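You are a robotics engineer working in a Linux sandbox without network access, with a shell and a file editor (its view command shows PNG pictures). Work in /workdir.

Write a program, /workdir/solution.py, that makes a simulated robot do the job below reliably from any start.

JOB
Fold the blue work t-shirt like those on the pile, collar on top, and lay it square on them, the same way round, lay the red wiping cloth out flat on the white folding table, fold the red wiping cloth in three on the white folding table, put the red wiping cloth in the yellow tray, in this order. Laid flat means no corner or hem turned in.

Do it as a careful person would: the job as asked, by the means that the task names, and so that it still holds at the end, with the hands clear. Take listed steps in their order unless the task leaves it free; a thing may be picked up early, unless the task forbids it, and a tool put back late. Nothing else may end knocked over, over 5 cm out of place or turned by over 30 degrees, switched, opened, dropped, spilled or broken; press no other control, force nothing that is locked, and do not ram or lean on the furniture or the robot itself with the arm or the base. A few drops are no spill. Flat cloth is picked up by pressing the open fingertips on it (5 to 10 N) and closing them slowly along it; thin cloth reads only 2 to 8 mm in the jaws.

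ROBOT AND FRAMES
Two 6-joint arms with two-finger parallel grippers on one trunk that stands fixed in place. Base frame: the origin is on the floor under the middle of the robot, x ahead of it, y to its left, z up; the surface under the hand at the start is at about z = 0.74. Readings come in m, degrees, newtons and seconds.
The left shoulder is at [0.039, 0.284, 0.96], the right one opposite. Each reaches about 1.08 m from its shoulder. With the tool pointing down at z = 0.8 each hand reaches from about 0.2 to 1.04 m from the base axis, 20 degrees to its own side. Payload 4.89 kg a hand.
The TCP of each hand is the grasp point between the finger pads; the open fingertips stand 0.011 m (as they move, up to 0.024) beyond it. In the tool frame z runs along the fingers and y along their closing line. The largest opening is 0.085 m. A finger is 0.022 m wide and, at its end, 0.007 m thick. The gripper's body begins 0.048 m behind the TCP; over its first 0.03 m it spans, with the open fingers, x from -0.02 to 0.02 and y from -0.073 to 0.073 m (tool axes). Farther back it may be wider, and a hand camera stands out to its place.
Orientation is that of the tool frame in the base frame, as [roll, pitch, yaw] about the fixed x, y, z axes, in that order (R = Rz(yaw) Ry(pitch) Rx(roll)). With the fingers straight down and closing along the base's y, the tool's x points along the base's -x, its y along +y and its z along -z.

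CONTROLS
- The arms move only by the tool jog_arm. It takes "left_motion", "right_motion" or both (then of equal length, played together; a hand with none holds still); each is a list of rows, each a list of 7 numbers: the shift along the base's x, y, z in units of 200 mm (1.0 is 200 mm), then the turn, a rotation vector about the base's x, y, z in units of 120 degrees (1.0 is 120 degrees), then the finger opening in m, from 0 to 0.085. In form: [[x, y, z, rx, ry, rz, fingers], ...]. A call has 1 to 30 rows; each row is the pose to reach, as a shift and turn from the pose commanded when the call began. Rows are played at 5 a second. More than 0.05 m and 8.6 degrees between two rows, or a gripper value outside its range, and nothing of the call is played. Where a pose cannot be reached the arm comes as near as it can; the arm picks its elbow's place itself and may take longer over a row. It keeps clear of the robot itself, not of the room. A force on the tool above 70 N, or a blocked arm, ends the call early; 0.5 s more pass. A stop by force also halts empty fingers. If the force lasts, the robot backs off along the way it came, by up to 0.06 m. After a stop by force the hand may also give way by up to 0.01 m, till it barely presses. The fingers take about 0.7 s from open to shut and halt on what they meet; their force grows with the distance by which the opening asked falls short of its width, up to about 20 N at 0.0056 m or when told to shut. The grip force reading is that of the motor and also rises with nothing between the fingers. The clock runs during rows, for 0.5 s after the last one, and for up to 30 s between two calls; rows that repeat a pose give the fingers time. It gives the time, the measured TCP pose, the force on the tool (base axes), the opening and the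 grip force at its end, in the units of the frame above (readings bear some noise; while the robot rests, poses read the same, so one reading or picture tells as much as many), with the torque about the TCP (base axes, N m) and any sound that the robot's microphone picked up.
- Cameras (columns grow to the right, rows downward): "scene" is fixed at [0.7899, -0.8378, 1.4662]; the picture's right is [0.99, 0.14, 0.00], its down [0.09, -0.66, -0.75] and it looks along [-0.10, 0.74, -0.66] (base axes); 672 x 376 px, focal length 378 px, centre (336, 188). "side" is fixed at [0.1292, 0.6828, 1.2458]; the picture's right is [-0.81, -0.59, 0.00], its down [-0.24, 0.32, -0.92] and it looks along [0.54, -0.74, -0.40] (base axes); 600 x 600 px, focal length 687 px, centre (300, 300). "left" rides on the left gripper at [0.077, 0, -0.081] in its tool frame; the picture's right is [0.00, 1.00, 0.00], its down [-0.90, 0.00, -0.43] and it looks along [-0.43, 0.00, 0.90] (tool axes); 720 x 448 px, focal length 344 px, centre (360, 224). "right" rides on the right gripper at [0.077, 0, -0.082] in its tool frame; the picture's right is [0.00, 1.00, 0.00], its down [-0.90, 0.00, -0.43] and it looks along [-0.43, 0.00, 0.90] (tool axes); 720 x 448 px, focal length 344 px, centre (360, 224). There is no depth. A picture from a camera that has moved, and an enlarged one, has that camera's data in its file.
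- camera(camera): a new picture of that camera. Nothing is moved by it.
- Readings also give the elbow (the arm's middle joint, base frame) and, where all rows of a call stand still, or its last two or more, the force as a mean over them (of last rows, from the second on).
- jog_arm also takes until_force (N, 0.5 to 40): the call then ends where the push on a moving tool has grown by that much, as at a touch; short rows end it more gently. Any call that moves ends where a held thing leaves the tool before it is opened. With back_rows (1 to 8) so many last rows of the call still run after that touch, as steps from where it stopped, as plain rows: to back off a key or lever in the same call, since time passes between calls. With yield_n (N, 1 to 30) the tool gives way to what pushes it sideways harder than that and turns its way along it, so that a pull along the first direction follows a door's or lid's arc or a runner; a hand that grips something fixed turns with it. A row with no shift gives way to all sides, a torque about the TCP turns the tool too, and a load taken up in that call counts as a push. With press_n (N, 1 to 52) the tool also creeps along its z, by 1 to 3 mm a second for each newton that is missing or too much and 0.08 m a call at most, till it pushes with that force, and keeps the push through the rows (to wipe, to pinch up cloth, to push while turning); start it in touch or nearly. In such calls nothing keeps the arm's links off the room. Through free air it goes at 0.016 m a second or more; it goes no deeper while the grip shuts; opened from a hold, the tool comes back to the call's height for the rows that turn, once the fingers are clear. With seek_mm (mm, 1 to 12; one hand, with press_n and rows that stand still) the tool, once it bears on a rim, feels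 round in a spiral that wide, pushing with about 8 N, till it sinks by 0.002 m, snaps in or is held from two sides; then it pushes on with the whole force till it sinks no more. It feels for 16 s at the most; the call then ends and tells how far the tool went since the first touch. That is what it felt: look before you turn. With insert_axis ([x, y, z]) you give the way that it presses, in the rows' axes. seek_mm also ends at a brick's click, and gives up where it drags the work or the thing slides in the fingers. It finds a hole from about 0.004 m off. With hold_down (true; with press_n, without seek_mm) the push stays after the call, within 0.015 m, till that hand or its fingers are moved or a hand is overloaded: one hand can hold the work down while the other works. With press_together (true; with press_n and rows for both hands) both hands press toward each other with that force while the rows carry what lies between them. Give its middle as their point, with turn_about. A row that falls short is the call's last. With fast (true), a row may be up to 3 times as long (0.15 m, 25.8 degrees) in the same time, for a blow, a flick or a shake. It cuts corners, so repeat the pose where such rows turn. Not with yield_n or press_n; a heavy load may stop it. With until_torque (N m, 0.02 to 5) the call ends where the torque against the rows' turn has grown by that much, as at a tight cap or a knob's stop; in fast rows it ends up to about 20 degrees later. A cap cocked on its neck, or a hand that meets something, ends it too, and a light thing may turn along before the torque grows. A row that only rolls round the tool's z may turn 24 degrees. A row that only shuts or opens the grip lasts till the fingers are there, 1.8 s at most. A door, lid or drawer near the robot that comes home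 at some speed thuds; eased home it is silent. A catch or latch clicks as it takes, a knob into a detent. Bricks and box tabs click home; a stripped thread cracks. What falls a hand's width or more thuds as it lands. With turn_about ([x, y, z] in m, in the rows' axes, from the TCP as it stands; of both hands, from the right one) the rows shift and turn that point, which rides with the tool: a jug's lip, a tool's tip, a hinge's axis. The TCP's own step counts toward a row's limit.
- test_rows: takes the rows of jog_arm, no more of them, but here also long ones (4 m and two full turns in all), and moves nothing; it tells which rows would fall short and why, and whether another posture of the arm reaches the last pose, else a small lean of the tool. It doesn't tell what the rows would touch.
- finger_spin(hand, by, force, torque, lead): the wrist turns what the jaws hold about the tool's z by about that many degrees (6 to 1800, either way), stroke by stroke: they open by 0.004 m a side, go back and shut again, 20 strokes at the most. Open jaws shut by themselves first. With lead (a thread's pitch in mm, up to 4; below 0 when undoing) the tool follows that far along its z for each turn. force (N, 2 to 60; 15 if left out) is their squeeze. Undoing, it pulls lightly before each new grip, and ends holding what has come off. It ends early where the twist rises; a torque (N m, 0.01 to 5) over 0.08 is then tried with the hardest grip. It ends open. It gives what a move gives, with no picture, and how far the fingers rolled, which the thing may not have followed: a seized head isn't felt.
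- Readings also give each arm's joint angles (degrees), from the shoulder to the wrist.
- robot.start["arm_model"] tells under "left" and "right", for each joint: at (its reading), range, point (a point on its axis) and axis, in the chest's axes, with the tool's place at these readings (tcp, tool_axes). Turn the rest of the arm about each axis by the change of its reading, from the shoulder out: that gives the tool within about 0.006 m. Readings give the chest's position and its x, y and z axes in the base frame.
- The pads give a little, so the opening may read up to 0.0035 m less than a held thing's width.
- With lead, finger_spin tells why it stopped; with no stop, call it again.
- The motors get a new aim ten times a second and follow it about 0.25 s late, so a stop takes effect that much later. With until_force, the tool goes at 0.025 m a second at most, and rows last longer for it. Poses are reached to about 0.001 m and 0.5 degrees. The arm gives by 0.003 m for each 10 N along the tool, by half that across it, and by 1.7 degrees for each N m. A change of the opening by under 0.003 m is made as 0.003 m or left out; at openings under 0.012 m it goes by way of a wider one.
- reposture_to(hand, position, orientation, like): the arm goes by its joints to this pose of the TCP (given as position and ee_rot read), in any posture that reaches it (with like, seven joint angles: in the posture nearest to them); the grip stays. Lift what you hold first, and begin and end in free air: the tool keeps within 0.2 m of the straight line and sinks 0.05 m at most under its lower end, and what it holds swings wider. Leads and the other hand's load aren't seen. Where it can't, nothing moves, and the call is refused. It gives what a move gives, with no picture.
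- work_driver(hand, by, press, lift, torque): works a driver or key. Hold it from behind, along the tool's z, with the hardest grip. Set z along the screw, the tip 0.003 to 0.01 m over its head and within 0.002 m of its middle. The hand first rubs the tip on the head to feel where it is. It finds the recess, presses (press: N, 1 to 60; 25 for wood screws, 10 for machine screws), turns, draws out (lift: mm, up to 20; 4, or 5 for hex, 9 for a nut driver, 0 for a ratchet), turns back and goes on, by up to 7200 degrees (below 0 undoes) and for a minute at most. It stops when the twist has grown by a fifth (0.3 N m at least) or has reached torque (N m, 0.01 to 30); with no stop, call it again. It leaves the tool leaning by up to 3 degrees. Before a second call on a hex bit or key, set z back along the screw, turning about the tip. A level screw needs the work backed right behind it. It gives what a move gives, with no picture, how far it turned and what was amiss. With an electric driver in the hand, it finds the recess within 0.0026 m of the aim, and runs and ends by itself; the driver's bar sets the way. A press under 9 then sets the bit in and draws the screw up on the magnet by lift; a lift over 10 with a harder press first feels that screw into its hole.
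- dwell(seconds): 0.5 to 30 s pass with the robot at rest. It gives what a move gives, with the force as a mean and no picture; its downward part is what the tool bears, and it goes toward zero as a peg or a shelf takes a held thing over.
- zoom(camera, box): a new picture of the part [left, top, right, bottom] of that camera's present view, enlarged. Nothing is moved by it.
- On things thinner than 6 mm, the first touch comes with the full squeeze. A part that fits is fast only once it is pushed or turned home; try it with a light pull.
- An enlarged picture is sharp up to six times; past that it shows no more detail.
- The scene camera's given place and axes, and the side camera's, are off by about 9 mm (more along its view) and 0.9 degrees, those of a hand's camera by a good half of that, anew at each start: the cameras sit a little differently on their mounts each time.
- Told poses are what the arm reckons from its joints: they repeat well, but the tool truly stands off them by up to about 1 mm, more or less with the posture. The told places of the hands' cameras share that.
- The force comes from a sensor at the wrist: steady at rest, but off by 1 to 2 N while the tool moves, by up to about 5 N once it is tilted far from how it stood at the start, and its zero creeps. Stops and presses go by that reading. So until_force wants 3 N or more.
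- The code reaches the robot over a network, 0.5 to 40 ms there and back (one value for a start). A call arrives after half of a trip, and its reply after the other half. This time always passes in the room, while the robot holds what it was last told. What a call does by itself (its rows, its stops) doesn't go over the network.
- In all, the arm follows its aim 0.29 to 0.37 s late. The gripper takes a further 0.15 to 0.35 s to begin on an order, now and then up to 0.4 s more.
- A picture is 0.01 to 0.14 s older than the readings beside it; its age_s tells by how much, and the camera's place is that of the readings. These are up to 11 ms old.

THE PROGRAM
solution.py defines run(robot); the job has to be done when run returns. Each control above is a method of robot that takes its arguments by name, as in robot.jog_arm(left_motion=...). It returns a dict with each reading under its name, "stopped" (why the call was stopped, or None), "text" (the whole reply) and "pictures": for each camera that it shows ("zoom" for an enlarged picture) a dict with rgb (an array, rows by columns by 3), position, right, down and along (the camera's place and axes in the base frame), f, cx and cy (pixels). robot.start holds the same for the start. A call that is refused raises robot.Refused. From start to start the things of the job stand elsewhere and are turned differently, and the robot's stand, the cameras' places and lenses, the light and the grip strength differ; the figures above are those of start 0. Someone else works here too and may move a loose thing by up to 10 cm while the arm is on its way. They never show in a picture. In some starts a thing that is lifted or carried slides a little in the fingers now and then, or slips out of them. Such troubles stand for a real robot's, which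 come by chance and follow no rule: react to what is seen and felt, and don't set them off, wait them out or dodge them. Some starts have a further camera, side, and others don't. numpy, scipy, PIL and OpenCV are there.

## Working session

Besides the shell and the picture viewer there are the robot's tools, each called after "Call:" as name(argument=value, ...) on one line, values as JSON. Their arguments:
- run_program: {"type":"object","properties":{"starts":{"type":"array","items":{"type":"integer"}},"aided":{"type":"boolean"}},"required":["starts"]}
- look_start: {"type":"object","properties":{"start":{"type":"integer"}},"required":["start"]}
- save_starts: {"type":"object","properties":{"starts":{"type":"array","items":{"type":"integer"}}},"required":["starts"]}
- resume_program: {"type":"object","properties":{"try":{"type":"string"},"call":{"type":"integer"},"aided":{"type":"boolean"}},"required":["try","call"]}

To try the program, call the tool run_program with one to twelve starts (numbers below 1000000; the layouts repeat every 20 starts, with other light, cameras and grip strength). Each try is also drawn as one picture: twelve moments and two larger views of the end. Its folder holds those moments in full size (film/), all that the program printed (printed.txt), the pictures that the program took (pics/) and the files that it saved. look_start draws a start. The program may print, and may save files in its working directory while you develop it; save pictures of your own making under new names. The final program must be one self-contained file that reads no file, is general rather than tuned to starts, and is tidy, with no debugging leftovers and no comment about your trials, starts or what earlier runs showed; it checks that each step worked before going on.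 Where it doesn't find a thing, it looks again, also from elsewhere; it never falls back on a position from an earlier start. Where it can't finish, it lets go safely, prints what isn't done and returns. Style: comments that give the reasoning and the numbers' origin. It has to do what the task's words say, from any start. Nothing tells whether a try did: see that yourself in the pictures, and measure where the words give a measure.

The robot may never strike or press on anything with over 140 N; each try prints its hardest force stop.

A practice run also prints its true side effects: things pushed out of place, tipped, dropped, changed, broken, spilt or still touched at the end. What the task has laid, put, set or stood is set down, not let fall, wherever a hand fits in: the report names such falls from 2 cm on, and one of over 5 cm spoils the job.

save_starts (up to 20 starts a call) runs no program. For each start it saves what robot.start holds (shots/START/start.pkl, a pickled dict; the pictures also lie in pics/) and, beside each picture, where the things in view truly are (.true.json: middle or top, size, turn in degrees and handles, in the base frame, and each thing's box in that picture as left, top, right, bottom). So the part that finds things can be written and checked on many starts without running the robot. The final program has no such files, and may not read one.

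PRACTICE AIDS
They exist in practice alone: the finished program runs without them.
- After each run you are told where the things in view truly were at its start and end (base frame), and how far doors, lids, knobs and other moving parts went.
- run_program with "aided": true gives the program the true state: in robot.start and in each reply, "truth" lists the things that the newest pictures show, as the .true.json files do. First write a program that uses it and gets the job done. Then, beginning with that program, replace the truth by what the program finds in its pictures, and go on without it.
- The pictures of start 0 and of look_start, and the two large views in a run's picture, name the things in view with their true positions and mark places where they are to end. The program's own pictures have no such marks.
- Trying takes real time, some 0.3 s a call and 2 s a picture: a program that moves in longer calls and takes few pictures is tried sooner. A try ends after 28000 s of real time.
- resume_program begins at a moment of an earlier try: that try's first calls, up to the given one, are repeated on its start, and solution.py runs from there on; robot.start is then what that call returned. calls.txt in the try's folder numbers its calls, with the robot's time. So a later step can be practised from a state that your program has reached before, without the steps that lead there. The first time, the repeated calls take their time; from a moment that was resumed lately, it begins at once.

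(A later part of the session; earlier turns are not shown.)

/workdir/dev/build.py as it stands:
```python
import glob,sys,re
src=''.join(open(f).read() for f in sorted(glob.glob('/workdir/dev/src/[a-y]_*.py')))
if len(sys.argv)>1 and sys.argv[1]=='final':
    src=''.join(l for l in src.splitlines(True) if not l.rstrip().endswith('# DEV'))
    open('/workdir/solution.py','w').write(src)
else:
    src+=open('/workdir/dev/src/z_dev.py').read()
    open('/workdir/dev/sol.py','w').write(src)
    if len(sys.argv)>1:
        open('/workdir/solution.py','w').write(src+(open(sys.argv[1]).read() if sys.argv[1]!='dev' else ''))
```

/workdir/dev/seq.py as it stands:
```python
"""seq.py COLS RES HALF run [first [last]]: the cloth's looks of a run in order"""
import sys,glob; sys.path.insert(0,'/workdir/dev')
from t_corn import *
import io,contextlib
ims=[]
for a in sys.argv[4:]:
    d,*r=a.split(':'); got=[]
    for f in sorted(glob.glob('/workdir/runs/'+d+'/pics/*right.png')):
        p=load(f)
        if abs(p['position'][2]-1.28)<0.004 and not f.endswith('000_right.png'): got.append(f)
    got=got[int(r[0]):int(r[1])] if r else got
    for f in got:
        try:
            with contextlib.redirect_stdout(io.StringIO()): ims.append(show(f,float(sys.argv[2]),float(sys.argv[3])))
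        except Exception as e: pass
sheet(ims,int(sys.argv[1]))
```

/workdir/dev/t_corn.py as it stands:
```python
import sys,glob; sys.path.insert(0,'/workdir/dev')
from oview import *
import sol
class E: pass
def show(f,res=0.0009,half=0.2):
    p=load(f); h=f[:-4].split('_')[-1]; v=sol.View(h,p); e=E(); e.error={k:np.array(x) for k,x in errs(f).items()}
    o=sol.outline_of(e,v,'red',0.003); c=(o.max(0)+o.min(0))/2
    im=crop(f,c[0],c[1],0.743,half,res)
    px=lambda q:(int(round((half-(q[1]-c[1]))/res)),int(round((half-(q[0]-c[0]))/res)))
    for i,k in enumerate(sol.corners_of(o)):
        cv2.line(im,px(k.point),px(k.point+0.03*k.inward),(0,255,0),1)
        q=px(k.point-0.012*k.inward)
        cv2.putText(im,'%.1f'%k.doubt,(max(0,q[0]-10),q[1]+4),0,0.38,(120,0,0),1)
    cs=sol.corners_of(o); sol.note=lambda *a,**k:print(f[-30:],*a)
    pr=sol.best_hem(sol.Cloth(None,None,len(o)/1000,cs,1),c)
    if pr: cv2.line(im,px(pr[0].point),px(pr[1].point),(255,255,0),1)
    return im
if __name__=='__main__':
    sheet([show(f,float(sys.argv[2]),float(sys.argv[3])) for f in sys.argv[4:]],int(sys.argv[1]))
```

Call:
run_program(starts=[12,13,14,15,16,17,18,19,20,21,22,23], aided=true)

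```text
start 12: the program ran to its end; ended at 246 s after 94 calls; force stops 0; side effects: none; picture: runs/079_start12/film.png
truly, at the start (base frame, m): blue work t-shirt middle [0.718, 0.21, 0.742], its own corners (two of the hem, then the upper outer ends) [[0.351, 0.459, 0.742], [0.351, -0.039, 0.742], [0.9, -0.152, 0.741], [0.9, 0.572, 0.741]], the middle of its top edge [1.032, 0.21, 0.742], 100% lying open; red wiping cloth middle [0.582, -0.16, 0.757], its own corners [[0.522, -0.105, 0.741], [0.476, -0.196, 0.741], [0.714, -0.207, 0.773], [0.578, -0.05, 0.741]], 33% lying open; white folding table top [0.705, 0.212, 0.74], turned 90.0 degrees; wiper tray top [0.855, -0.295, 0.744], turned -90.0 degrees; yellow tray middle [0.855, -0.295, 0.755], turned -90.0 degrees; folded blue t-shirt middle [0.539, 0.655, 0.769], turned -90.0 degrees; green lead middle [0.571, -0.56, 0.743]; green plug middle [0.461, -0.528, 0.747], turned 90.0 degrees; folded blue t-shirt middle [0.545, 0.661, 0.75], turned -93.0 degrees
truly, at the end (base frame, m): blue work t-shirt middle [0.83, 0.624, 0.783], its own corners (two of the hem, then the upper outer ends) [[0.788, 0.588, 0.741], [0.861, 0.678, 0.741], [0.855, 0.642, 0.741], [0.758, 0.75, 0.742]], the middle of its top edge [0.886, 0.64, 0.745], 13% lying open; red wiping cloth middle [0.553, 0.065, 0.748], its own corners [[0.59, -0.067, 0.745], [0.588, 0.187, 0.766], [0.511, 0.205, 0.741], [0.483, -0.055, 0.741]], 34% lying open; white folding table top [0.705, 0.212, 0.74], turned 90.0 degrees; wiper tray top [0.855, -0.295, 0.744], turned -90.0 degrees; folded blue t-shirt middle [0.539, 0.655, 0.769], turned -90.0 degrees; folded blue t-shirt middle [0.545, 0.661, 0.75], turned -93.0 degrees

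start 13: the program ran to its end; ended at 420 s after 171 calls; force stops 0; side effects: none; picture: runs/079_start13/film.png
truly, at the start (base frame, m): blue work t-shirt middle [0.568, 0.11, 0.742], its own corners (two of the hem, then the upper outer ends) [[0.201, 0.359, 0.742], [0.201, -0.139, 0.742], [0.75, -0.252, 0.741], [0.75, 0.472, 0.741]], the middle of its top edge [0.882, 0.11, 0.742], 100% lying open; red wiping cloth middle [0.433, -0.26, 0.756], its own corners [[0.372, -0.206, 0.741], [0.326, -0.296, 0.741], [0.564, -0.299, 0.741], [0.429, -0.152, 0.741]], 34% lying open; white folding table top [0.555, 0.112, 0.74], turned 90.0 degrees; wiper tray top [0.774, -0.466, 0.744], turned -177.0 degrees; yellow tray middle [0.774, -0.466, 0.755], turned -177.0 degrees
truly, at the end (base frame, m): blue work t-shirt middle [0.754, 0.525, 0.782], its own corners (two of the hem, then the upper outer ends) [[0.723, 0.466, 0.741], [0.823, 0.572, 0.741], [0.808, 0.483, 0.741], [0.687, 0.605, 0.741]], the middle of its top edge [0.816, 0.518, 0.745], 12% lying open; red wiping cloth middle [0.468, 0.07, 0.746], its own corners [[0.401, 0.201, 0.746], [0.403, -0.06, 0.751], [0.507, -0.06, 0.764], [0.51, 0.195, 0.741]], 41% lying open; white folding table top [0.555, 0.112, 0.74], turned 90.0 degrees; wiper tray top [0.774, -0.466, 0.744], turned -177.0 degrees; folded blue t-shirt middle [0.379, 0.543, 0.769], turned -89.0 degrees; folded blue t-shirt middle [0.385, 0.549, 0.75], turned -92.0 degrees

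start 14: the program ran to its end; ended at 490 s after 202 calls; force stops 0; side effects: none; picture: runs/079_start14/film.png
truly, at the start (base frame, m): blue work t-shirt middle [0.718, 0.16, 0.742], its own corners (two of the hem, then the upper outer ends) [[0.351, 0.409, 0.742], [0.351, -0.089, 0.742], [0.901, -0.202, 0.741], [0.9, 0.522, 0.741]], the middle of its top edge [1.031, 0.16, 0.742], 100% lying open; red wiping cloth middle [0.583, -0.209, 0.756], its own corners [[0.522, -0.156, 0.741], [0.476, -0.246, 0.741], [0.714, -0.249, 0.741], [0.579, -0.102, 0.741]], 34% lying open; white folding table top [0.705, 0.163, 0.74], turned 90.0 degrees; wiper tray top [0.883, -0.418, 0.744], turned 87.0 degrees; yellow tray middle [0.883, -0.418, 0.755], turned 87.0 degrees; green lead middle [0.571, -0.61, 0.743]; green plug middle [0.461, -0.578, 0.747], turned 90.0 degrees; folded blue t-shirt middle [0.555, 0.613, 0.769], turned -89.0 degrees
truly, at the end (base frame, m): blue work t-shirt middle [0.829, 0.555, 0.784], its own corners (two of the hem, then the upper outer ends) [[0.776, 0.523, 0.741], [0.828, 0.568, 0.745], [0.903, 0.542, 0.741], [0.852, 0.682, 0.742]], the middle of its top edge [0.861, 0.626, 0.763], 13% lying open; red wiping cloth middle [0.553, 0.057, 0.747], its own corners [[0.593, 0.18, 0.746], [0.58, -0.075, 0.744], [0.489, -0.069, 0.749], [0.511, 0.187, 0.754]], 36% lying open; white folding table top [0.705, 0.163, 0.74], turned 90.0 degrees; wiper tray top [0.883, -0.418, 0.744], turned 87.0 degrees; folded blue t-shirt middle [0.555, 0.613, 0.769], turned -89.0 degrees; folded blue t-shirt middle [0.56, 0.619, 0.75], turned -92.0 degrees

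start 15: the program ran to its end; ended at 227 s after 88 calls; force stops 0; side effects: none; picture: runs/079_start15/film.png
truly, at the start (base frame, m): blue work t-shirt middle [0.668, 0.21, 0.742], its own corners (two of the hem, then the upper outer ends) [[0.301, 0.459, 0.742], [0.301, -0.039, 0.742], [0.851, -0.152, 0.741], [0.85, 0.572, 0.741]], the middle of its top edge [0.981, 0.21, 0.742], 100% lying open; red wiping cloth middle [0.533, -0.159, 0.756], its own corners [[0.472, -0.106, 0.741], [0.426, -0.196, 0.741], [0.664, -0.199, 0.741], [0.529, -0.052, 0.741]], 34% lying open; white folding table top [0.655, 0.213, 0.74], turned 90.0 degrees; wiper tray top [0.847, -0.373, 0.744], turned 18.0 degrees; yellow tray middle [0.847, -0.373, 0.755], turned 18.0 degrees; green lead middle [0.521, -0.56, 0.743]; green plug middle [0.411, -0.528, 0.747], turned 90.0 degrees; green plug middle [0.411, -0.592, 0.747], turned 90.0 degrees
truly, at the end (base frame, m): blue work t-shirt middle [0.822, 0.625, 0.783], its own corners (two of the hem, then the upper outer ends) [[0.797, 0.588, 0.741], [0.878, 0.661, 0.741], [0.863, 0.63, 0.741], [0.759, 0.753, 0.742]], the middle of its top edge [0.879, 0.637, 0.754], 12% lying open; red wiping cloth middle [0.492, 0.074, 0.751], its own corners [[0.439, 0.202, 0.741], [0.425, 0.028, 0.742], [0.529, -0.064, 0.741], [0.539, 0.188, 0.741]], 33% lying open; white folding table top [0.655, 0.213, 0.74], turned 90.0 degrees; wiper tray top [0.847, -0.373, 0.744], turned 18.0 degrees; folded blue t-shirt middle [0.514, 0.665, 0.769], turned -89.0 degrees; folded blue t-shirt middle [0.52, 0.671, 0.75], turned -92.0 degrees

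start 16: the program ran to its end; ended at 341 s after 130 calls; force stops 0; side effects: none; picture: runs/079_start16/film.png
truly, at the start (base frame, m): blue work t-shirt middle [0.618, 0.06, 0.742], its own corners (two of the hem, then the upper outer ends) [[0.251, 0.309, 0.742], [0.251, -0.189, 0.742], [0.8, -0.302, 0.741], [0.8, 0.422, 0.741]], the middle of its top edge [0.932, 0.06, 0.742], 100% lying open; red wiping cloth middle [0.482, -0.31, 0.757], its own corners [[0.422, -0.255, 0.741], [0.376, -0.346, 0.741], [0.614, -0.357, 0.773], [0.478, -0.2, 0.741]], 33% lying open; white folding table top [0.605, 0.062, 0.74], turned 90.0 degrees; wiper tray top [0.755, -0.445, 0.744], turned -90.0 degrees; yellow tray middle [0.755, -0.445, 0.755], turned -90.0 degrees; green lead middle [0.471, -0.71, 0.743]; green plug middle [0.361, -0.678, 0.747], turned 90.0 degrees
truly, at the end (base frame, m): blue work t-shirt middle [0.799, 0.461, 0.783], its own corners (two of the hem, then the upper outer ends) [[0.774, 0.451, 0.742], [0.836, 0.513, 0.742], [0.84, 0.461, 0.741], [0.719, 0.573, 0.741]], the middle of its top edge [0.875, 0.461, 0.742], 13% lying open; red wiping cloth middle [0.46, 0.059, 0.746], its own corners [[0.508, -0.068, 0.749], [0.513, 0.189, 0.742], [0.402, 0.179, 0.741], [0.412, -0.08, 0.741]], 40% lying open; white folding table top [0.605, 0.062, 0.74], turned 90.0 degrees; wiper tray top [0.755, -0.445, 0.744], turned -90.0 degrees; folded blue t-shirt middle [0.442, 0.485, 0.769], turned -91.0 degrees; folded blue t-shirt middle [0.447, 0.492, 0.75], turned -93.0 degrees

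start 17: the program ran to its end; ended at 233 s after 91 calls; force stops 0; side effects: none; picture: runs/079_start17/film.png
truly, at the start (base frame, m): blue work t-shirt middle [0.668, 0.16, 0.742], its own corners (two of the hem, then the upper outer ends) [[0.301, 0.409, 0.742], [0.301, -0.089, 0.742], [0.85, -0.202, 0.741], [0.85, 0.522, 0.741]], the middle of its top edge [0.982, 0.16, 0.742], 100% lying open; red wiping cloth middle [0.532, -0.21, 0.757], its own corners [[0.472, -0.155, 0.741], [0.426, -0.246, 0.741], [0.664, -0.257, 0.773], [0.528, -0.1, 0.741]], 33% lying open; white folding table top [0.655, 0.162, 0.74], turned 90.0 degrees; wiper tray top [0.805, -0.345, 0.744], turned -90.0 degrees; yellow tray middle [0.805, -0.345, 0.755], turned -90.0 degrees
truly, at the end (base frame, m): blue work t-shirt middle [0.799, 0.538, 0.776], its own corners (two of the hem, then the upper outer ends) [[0.768, 0.538, 0.742], [0.827, 0.59, 0.742], [0.911, 0.542, 0.741], [0.843, 0.666, 0.741]], the middle of its top edge [0.87, 0.625, 0.766], 16% lying open; red wiping cloth middle [0.504, 0.06, 0.746], its own corners [[0.543, -0.073, 0.752], [0.57, 0.178, 0.748], [0.429, 0.19, 0.741], [0.437, -0.071, 0.741]], 43% lying open; white folding table top [0.655, 0.162, 0.74], turned 90.0 degrees; wiper tray top [0.805, -0.345, 0.744], turned -90.0 degrees; folded blue t-shirt middle [0.499, 0.584, 0.769], turned -87.0 degrees; folded blue t-shirt middle [0.505, 0.591, 0.75], turned -90.0 degrees

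start 18: the program ran to its end; ended at 280 s after 112 calls; force stops 0; side effects: none; picture: runs/079_start18/film.png
truly, at the start (base frame, m): blue work t-shirt middle [0.618, 0.16, 0.742], its own corners (two of the hem, then the upper outer ends) [[0.251, 0.409, 0.742], [0.251, -0.089, 0.742], [0.801, -0.202, 0.741], [0.8, 0.522, 0.741]], the middle of its top edge [0.931, 0.16, 0.742], 100% lying open; red wiping cloth middle [0.482, -0.21, 0.757], its own corners [[0.422, -0.155, 0.741], [0.376, -0.246, 0.741], [0.614, -0.257, 0.773], [0.478, -0.1, 0.741]], 33% lying open; white folding table top [0.605, 0.163, 0.74], turned 90.0 degrees; wiper tray top [0.755, -0.345, 0.744], turned -90.0 degrees; yellow tray middle [0.755, -0.345, 0.755], turned -90.0 degrees
truly, at the end (base frame, m): blue work t-shirt middle [0.797, 0.563, 0.783], its own corners (two of the hem, then the upper outer ends) [[0.715, 0.542, 0.742], [0.865, 0.645, 0.749], [0.857, 0.567, 0.741], [0.751, 0.688, 0.741]], the middle of its top edge [0.898, 0.529, 0.746], 14% lying open; red wiping cloth middle [0.46, 0.056, 0.746], its own corners [[0.373, 0.175, 0.741], [0.409, -0.081, 0.742], [0.509, -0.071, 0.751], [0.509, 0.185, 0.743]], 41% lying open; white folding table top [0.605, 0.163, 0.74], turned 90.0 degrees; wiper tray top [0.755, -0.345, 0.744], turned -90.0 degrees; folded blue t-shirt middle [0.448, 0.606, 0.769], turned -89.0 degrees; folded blue t-shirt middle [0.454, 0.613, 0.75], turned -91.0 degrees

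start 19: the program ran to its end; ended at 327 s after 124 calls; force stops 0; side effects: none; picture: runs/079_start19/film.png
truly, at the start (base frame, m): blue work t-shirt middle [0.568, 0.11, 0.742], its own corners (two of the hem, then the upper outer ends) [[0.201, 0.359, 0.742], [0.201, -0.139, 0.742], [0.75, -0.252, 0.741], [0.75, 0.472, 0.741]], the middle of its top edge [0.882, 0.11, 0.742], 100% lying open; red wiping cloth middle [0.432, -0.26, 0.757], its own corners [[0.372, -0.205, 0.741], [0.326, -0.296, 0.741], [0.564, -0.307, 0.773], [0.428, -0.15, 0.741]], 33% lying open; white folding table top [0.555, 0.112, 0.74], turned 90.0 degrees; wiper tray top [0.705, -0.395, 0.744], turned -90.0 degrees; yellow tray middle [0.705, -0.395, 0.755], turned -90.0 degrees
truly, at the end (base frame, m): blue work t-shirt middle [0.759, 0.506, 0.776], its own corners (two of the hem, then the upper outer ends) [[0.653, 0.457, 0.75], [0.702, 0.424, 0.747], [0.776, 0.491, 0.764], [0.717, 0.565, 0.741]], the middle of its top edge [0.89, 0.52, 0.746], 24% lying open; red wiping cloth middle [0.463, 0.063, 0.748], its own corners [[0.4, 0.199, 0.741], [0.387, -0.062, 0.742], [0.515, -0.067, 0.744], [0.495, 0.195, 0.741]], 41% lying open; white folding table top [0.555, 0.112, 0.74], turned 90.0 degrees; wiper tray top [0.705, -0.395, 0.744], turned -90.0 degrees; folded blue t-shirt middle [0.376, 0.555, 0.769], turned -89.0 degrees; folded blue t-shirt middle [0.382, 0.562, 0.75], turned -92.0 degrees

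start 20: the program ran to its end; ended at 169 s after 68 calls; force stops 0; side effects: none; picture: runs/079_start20/film.png
truly, at the start (base frame, m): blue work t-shirt middle [0.668, 0.21, 0.742], its own corners (two of the hem, then the upper outer ends) [[0.301, 0.459, 0.742], [0.301, -0.039, 0.742], [0.85, -0.152, 0.741], [0.85, 0.572, 0.741]], the middle of its top edge [0.982, 0.21, 0.742], 100% lying open; red wiping cloth middle [0.533, -0.16, 0.756], its own corners [[0.472, -0.106, 0.741], [0.426, -0.196, 0.741], [0.664, -0.199, 0.741], [0.529, -0.052, 0.741]], 34% lying open; white folding table top [0.655, 0.212, 0.74], turned 90.0 degrees; wiper tray top [0.839, -0.328, 0.744], turned -83.0 degrees; yellow tray middle [0.839, -0.328, 0.755], turned -83.0 degrees; folded blue t-shirt middle [0.494, 0.646, 0.769], turned -87.0 degrees
truly, at the end (base frame, m): blue work t-shirt middle [0.827, 0.613, 0.785], its own corners (two of the hem, then the upper outer ends) [[0.759, 0.598, 0.741], [0.839, 0.584, 0.741], [0.909, 0.585, 0.741], [0.836, 0.693, 0.741]], the middle of its top edge [0.844, 0.704, 0.764], 12% lying open; red wiping cloth middle [0.504, 0.063, 0.748], its own corners [[0.434, 0.185, 0.741], [0.462, -0.071, 0.741], [0.54, -0.061, 0.768], [0.553, 0.194, 0.747]], 35% lying open; white folding table top [0.655, 0.212, 0.74], turned 90.0 degrees; wiper tray top [0.839, -0.328, 0.744], turned -83.0 degrees; folded blue t-shirt middle [0.494, 0.646, 0.769], turned -87.0 degrees; folded blue t-shirt middle [0.499, 0.653, 0.75], turned -90.0 degrees

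start 21: the program ran to its end; ended at 291 s after 112 calls; force stops 0; side effects: none; picture: runs/079_start21/film.png
truly, at the start (base frame, m): blue work t-shirt middle [0.618, 0.11, 0.742], its own corners (two of the hem, then the upper outer ends) [[0.251, 0.359, 0.742], [0.251, -0.139, 0.742], [0.8, -0.252, 0.741], [0.8, 0.472, 0.741]], the middle of its top edge [0.932, 0.11, 0.742], 100% lying open; red wiping cloth middle [0.483, -0.26, 0.756], its own corners [[0.422, -0.206, 0.741], [0.376, -0.296, 0.741], [0.614, -0.299, 0.741], [0.479, -0.152, 0.741]], 34% lying open; white folding table top [0.605, 0.112, 0.74], turned 90.0 degrees; wiper tray top [0.688, -0.458, 0.744], turned -86.0 degrees; yellow tray middle [0.688, -0.458, 0.755], turned -86.0 degrees; green lead middle [0.471, -0.66, 0.743]; green plug middle [0.361, -0.628, 0.747], turned 90.0 degrees
truly, at the end (base frame, m): blue work t-shirt middle [0.797, 0.515, 0.78], its own corners (two of the hem, then the upper outer ends) [[0.728, 0.468, 0.742], [0.772, 0.52, 0.741], [0.844, 0.483, 0.741], [0.753, 0.561, 0.741]], the middle of its top edge [0.889, 0.526, 0.743], 14% lying open; red wiping cloth middle [0.463, 0.051, 0.748], its own corners [[0.396, 0.181, 0.741], [0.426, -0.062, 0.741], [0.492, -0.082, 0.753], [0.515, 0.177, 0.742]], 36% lying open; white folding table top [0.605, 0.112, 0.74], turned 90.0 degrees; wiper tray top [0.688, -0.458, 0.744], turned -86.0 degrees; folded blue t-shirt middle [0.45, 0.558, 0.769], turned -89.0 degrees; folded blue t-shirt middle [0.456, 0.564, 0.75], turned -92.0 degrees

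start 22: the program ran to its end; ended at 292 s after 111 calls; force stops 0; side effects: none; picture: runs/079_start22/film.png
truly, at the start (base frame, m): blue work t-shirt middle [0.618, 0.16, 0.742], its own corners (two of the hem, then the upper outer ends) [[0.251, 0.409, 0.742], [0.251, -0.089, 0.742], [0.801, -0.202, 0.741], [0.8, 0.522, 0.741]], the middle of its top edge [0.931, 0.16, 0.742], 100% lying open; red wiping cloth middle [0.482, -0.21, 0.757], its own corners [[0.422, -0.155, 0.741], [0.376, -0.246, 0.741], [0.614, -0.257, 0.773], [0.478, -0.1, 0.741]], 33% lying open; white folding table top [0.605, 0.163, 0.74], turned 90.0 degrees; wiper tray top [0.755, -0.345, 0.744], turned -90.0 degrees; yellow tray middle [0.755, -0.345, 0.755], turned -90.0 degrees
truly, at the end (base frame, m): blue work t-shirt middle [0.806, 0.554, 0.782], its own corners (two of the hem, then the upper outer ends) [[0.732, 0.55, 0.742], [0.809, 0.577, 0.741], [0.904, 0.529, 0.741], [0.828, 0.663, 0.741]], the middle of its top edge [0.841, 0.635, 0.762], 13% lying open; red wiping cloth middle [0.463, 0.062, 0.747], its own corners [[0.501, -0.068, 0.763], [0.517, 0.181, 0.754], [0.4, 0.19, 0.741], [0.414, -0.069, 0.743]], 35% lying open; white folding table top [0.605, 0.163, 0.74], turned 90.0 degrees; wiper tray top [0.755, -0.345, 0.744], turned -90.0 degrees; folded blue t-shirt middle [0.446, 0.554, 0.769], turned -87.0 degrees; folded blue t-shirt middle [0.451, 0.561, 0.75], turned -90.0 degrees

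start 23: the program ran to its end; ended at 327 s after 120 calls; force stops 0; side effects: none; picture: runs/079_start23/film.png
truly, at the start (base frame, m): blue work t-shirt middle [0.668, 0.26, 0.742], its own corners (two of the hem, then the upper outer ends) [[0.301, 0.509, 0.742], [0.301, 0.011, 0.742], [0.85, -0.102, 0.741], [0.85, 0.622, 0.741]], the middle of its top edge [0.982, 0.26, 0.742], 100% lying open; red wiping cloth middle [0.532, -0.11, 0.757], its own corners [[0.472, -0.055, 0.741], [0.426, -0.146, 0.741], [0.664, -0.157, 0.773], [0.528, 0.0, 0.741]], 33% lying open; white folding table top [0.655, 0.262, 0.74], turned 90.0 degrees; wiper tray top [0.805, -0.245, 0.744], turned -90.0 degrees; yellow tray middle [0.805, -0.245, 0.755], turned -90.0 degrees; green lead middle [0.521, -0.51, 0.743]; green plug middle [0.411, -0.478, 0.747], turned 90.0 degrees
truly, at the end (base frame, m): blue work t-shirt middle [0.826, 0.645, 0.778], its own corners (two of the hem, then the upper outer ends) [[0.748, 0.549, 0.744], [0.789, 0.554, 0.744], [0.833, 0.632, 0.756], [0.791, 0.794, 0.741]], the middle of its top edge [0.938, 0.661, 0.757], 24% lying open; red wiping cloth middle [0.5, 0.12, 0.748], its own corners [[0.525, -0.011, 0.741], [0.554, 0.252, 0.741], [0.433, 0.253, 0.741], [0.426, -0.01, 0.741]], 41% lying open; white folding table top [0.655, 0.262, 0.74], turned 90.0 degrees; wiper tray top [0.805, -0.245, 0.744], turned -90.0 degrees; folded blue t-shirt middle [0.503, 0.711, 0.769], turned -88.0 degrees; folded blue t-shirt middle [0.508, 0.717, 0.75], turned -91.0 degrees
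```

```bash
cd /workdir; python3 dev/cl.py runs/079_start*; python3 dev/build.py; python3 dev/seq.py 7 0.0015 0.165 079_start12:-4:99 079_start15:-3:99 079_start20:-3:99 079_start21:-4:99 079_start18:-4:99 079_start22:-3:99 >/dev/null
```

```text
start12 244 349 L+22 437 L-21 747c1.2(9) S 750c1.2(9) R86 753c0.9(9) 286f96 v0 g8/7 g7/7 285f96 v1 g8/11 g6/9 275f90 v2 g8/6 g8/5 254f87
start13 246 L-17 559 S 624 S 637 S 661 L+15 649 S 665 S 726c2.1(41) S 732c2.9(54) L-17 707 S 734c6.0(60) S 755c2.2(20) R0 751c2.5(21) 285f96 v1 g6/7 g6/7 285f96 v2 g8/5 g8/5 282f95 v0 g9/5 g8/5 275f92 v1 g5/4 g5/4 285f95 v2 g4/11 g4/10 284f93 v0 g4/4 g4/4 298f95
start14 249 L-18 655 S 668 S 674 S 668 L+15 654 S 668 S 672 S 670 L-16 637 S 671 S 673 S 671 <flip> L-15 615 S 631 S 646 L+17 750c1.4(9) S 770c1.6(8) R-4 765c1.7(9) 289f98 v2 g8/6 g7/6 284f96 v0 g8/7 g8/7 291f94 v1 g9/6 g6/6 288f93 v2 g12/13 g11/8 270f87
start15 246 L-18 661 S 740c1.2(15) S 749c1.3(15) R-5 748c1.8(14) 285f98 v0 g13/8 g8/8 285f96 v1 g11/12 g11/11 289f95 v2 g14/14 g13/14 292f92 v0 g15/11 g10/3 249f80
start16 242 338 L+18 401 L-20 760c1.2(8) S 762c1.2(8) R90 762c1.5(6) R7 762c1.4(6) 289f97 v1 g6/7 g6/6 285f98 v2 g14/12 g14/6 291f95 v0 g8/7 g3/7 280f89 v1 g11/10 g10/7 281f88 v2 g8/5 g7/5 301 v0 g10/12 g9/6 292f87
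start17 244 461 L+23 751c1.3(11) S 753c1.0(10) R87 751c1.2(9) R10 750c1.3(10) 280f95 v0 g8/5 g7/3 285f96 v1 g5/8 g5/7 291f95 v2 g7/12 g6/11 314
start18 243 391 L-15 550 S 565 S 553 S 657 L+17 762c0.8(5) S 767c0.9(4) R-2 762c1.5(6) 290f97 v1 g8/9 g7/7 287f97 v2 g13/9 g13/6 279f91 v0 g10/12 g4/11 302
start19 243 321 L-15 546 S 551 S 725 S 760c0.8(4) R18 763c0.8(6) 292f97 v0 g7/9 g7/8 288f96 v1 g7/13 g6/11 283f95 v2 g12/5 g12/4 299f93 v0 g10/5 g9/5 294f95 v1 g7/6 g6/6 311 v2 g6/8 g6/7 301
start20 245 L-17 571 S 686 S 750c1.9(14) R-12 748c1.9(12) 286f97 v1 g10/12 g10/4 282f96 v2 g14/8 g14/4 254f82
start21 245 L-18 714 S 741c2.9(25) S 748c3.2(26) S 748c3.1(25) L+18 742c3.5(25) S 753c1.4(5) R3 752c1.5(7) 283f98 v2 g6/7 g5/5 265f91 v0 g8/8 g8/7 261f89 v1 g7/7 g6/7 269f89 v2 g6/5 g5/5 261f86
start22 241 505 L+23 650 S 753c1.3(12) R79 752c1.5(15) R5 756c1.5(12) 284f96 v2 g7/13 g6/12 273f95 v0 g8/14 g8/14 266f91 v1 g8/10 g7/9 269f91 v2 g7/11 g6/10 265f90 v0 g8/12 g7/11 258f87
start23 243 371 L+18 549 S 686 S 754c1.8(6) R69 756c1.2(7) 286f96 v2 g7/8 g6/6 283f97 v0 g8/8 g8/8 291f93 v1 g6/6 g6/6 291f93 v2 g6/6 g5/6 283f91 v0 g5/7 g5/7 307 v1 g5/8 g5/8 299f93Traceback (most recent call last):
  File "/workdir/dev/seq.py", line 16, in <module>
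    sheet(ims,int(sys.argv[1]))
    ~~~~~^^^^^^^^^^^^^^^^^^^^^^
  File "/workdir/dev/oview.py", line 26, in sheet
    h=max(i.shape[0] for i in ims); w=max(i.shape[1] for i in ims)
ValueError: max() iterable argument is empty
```

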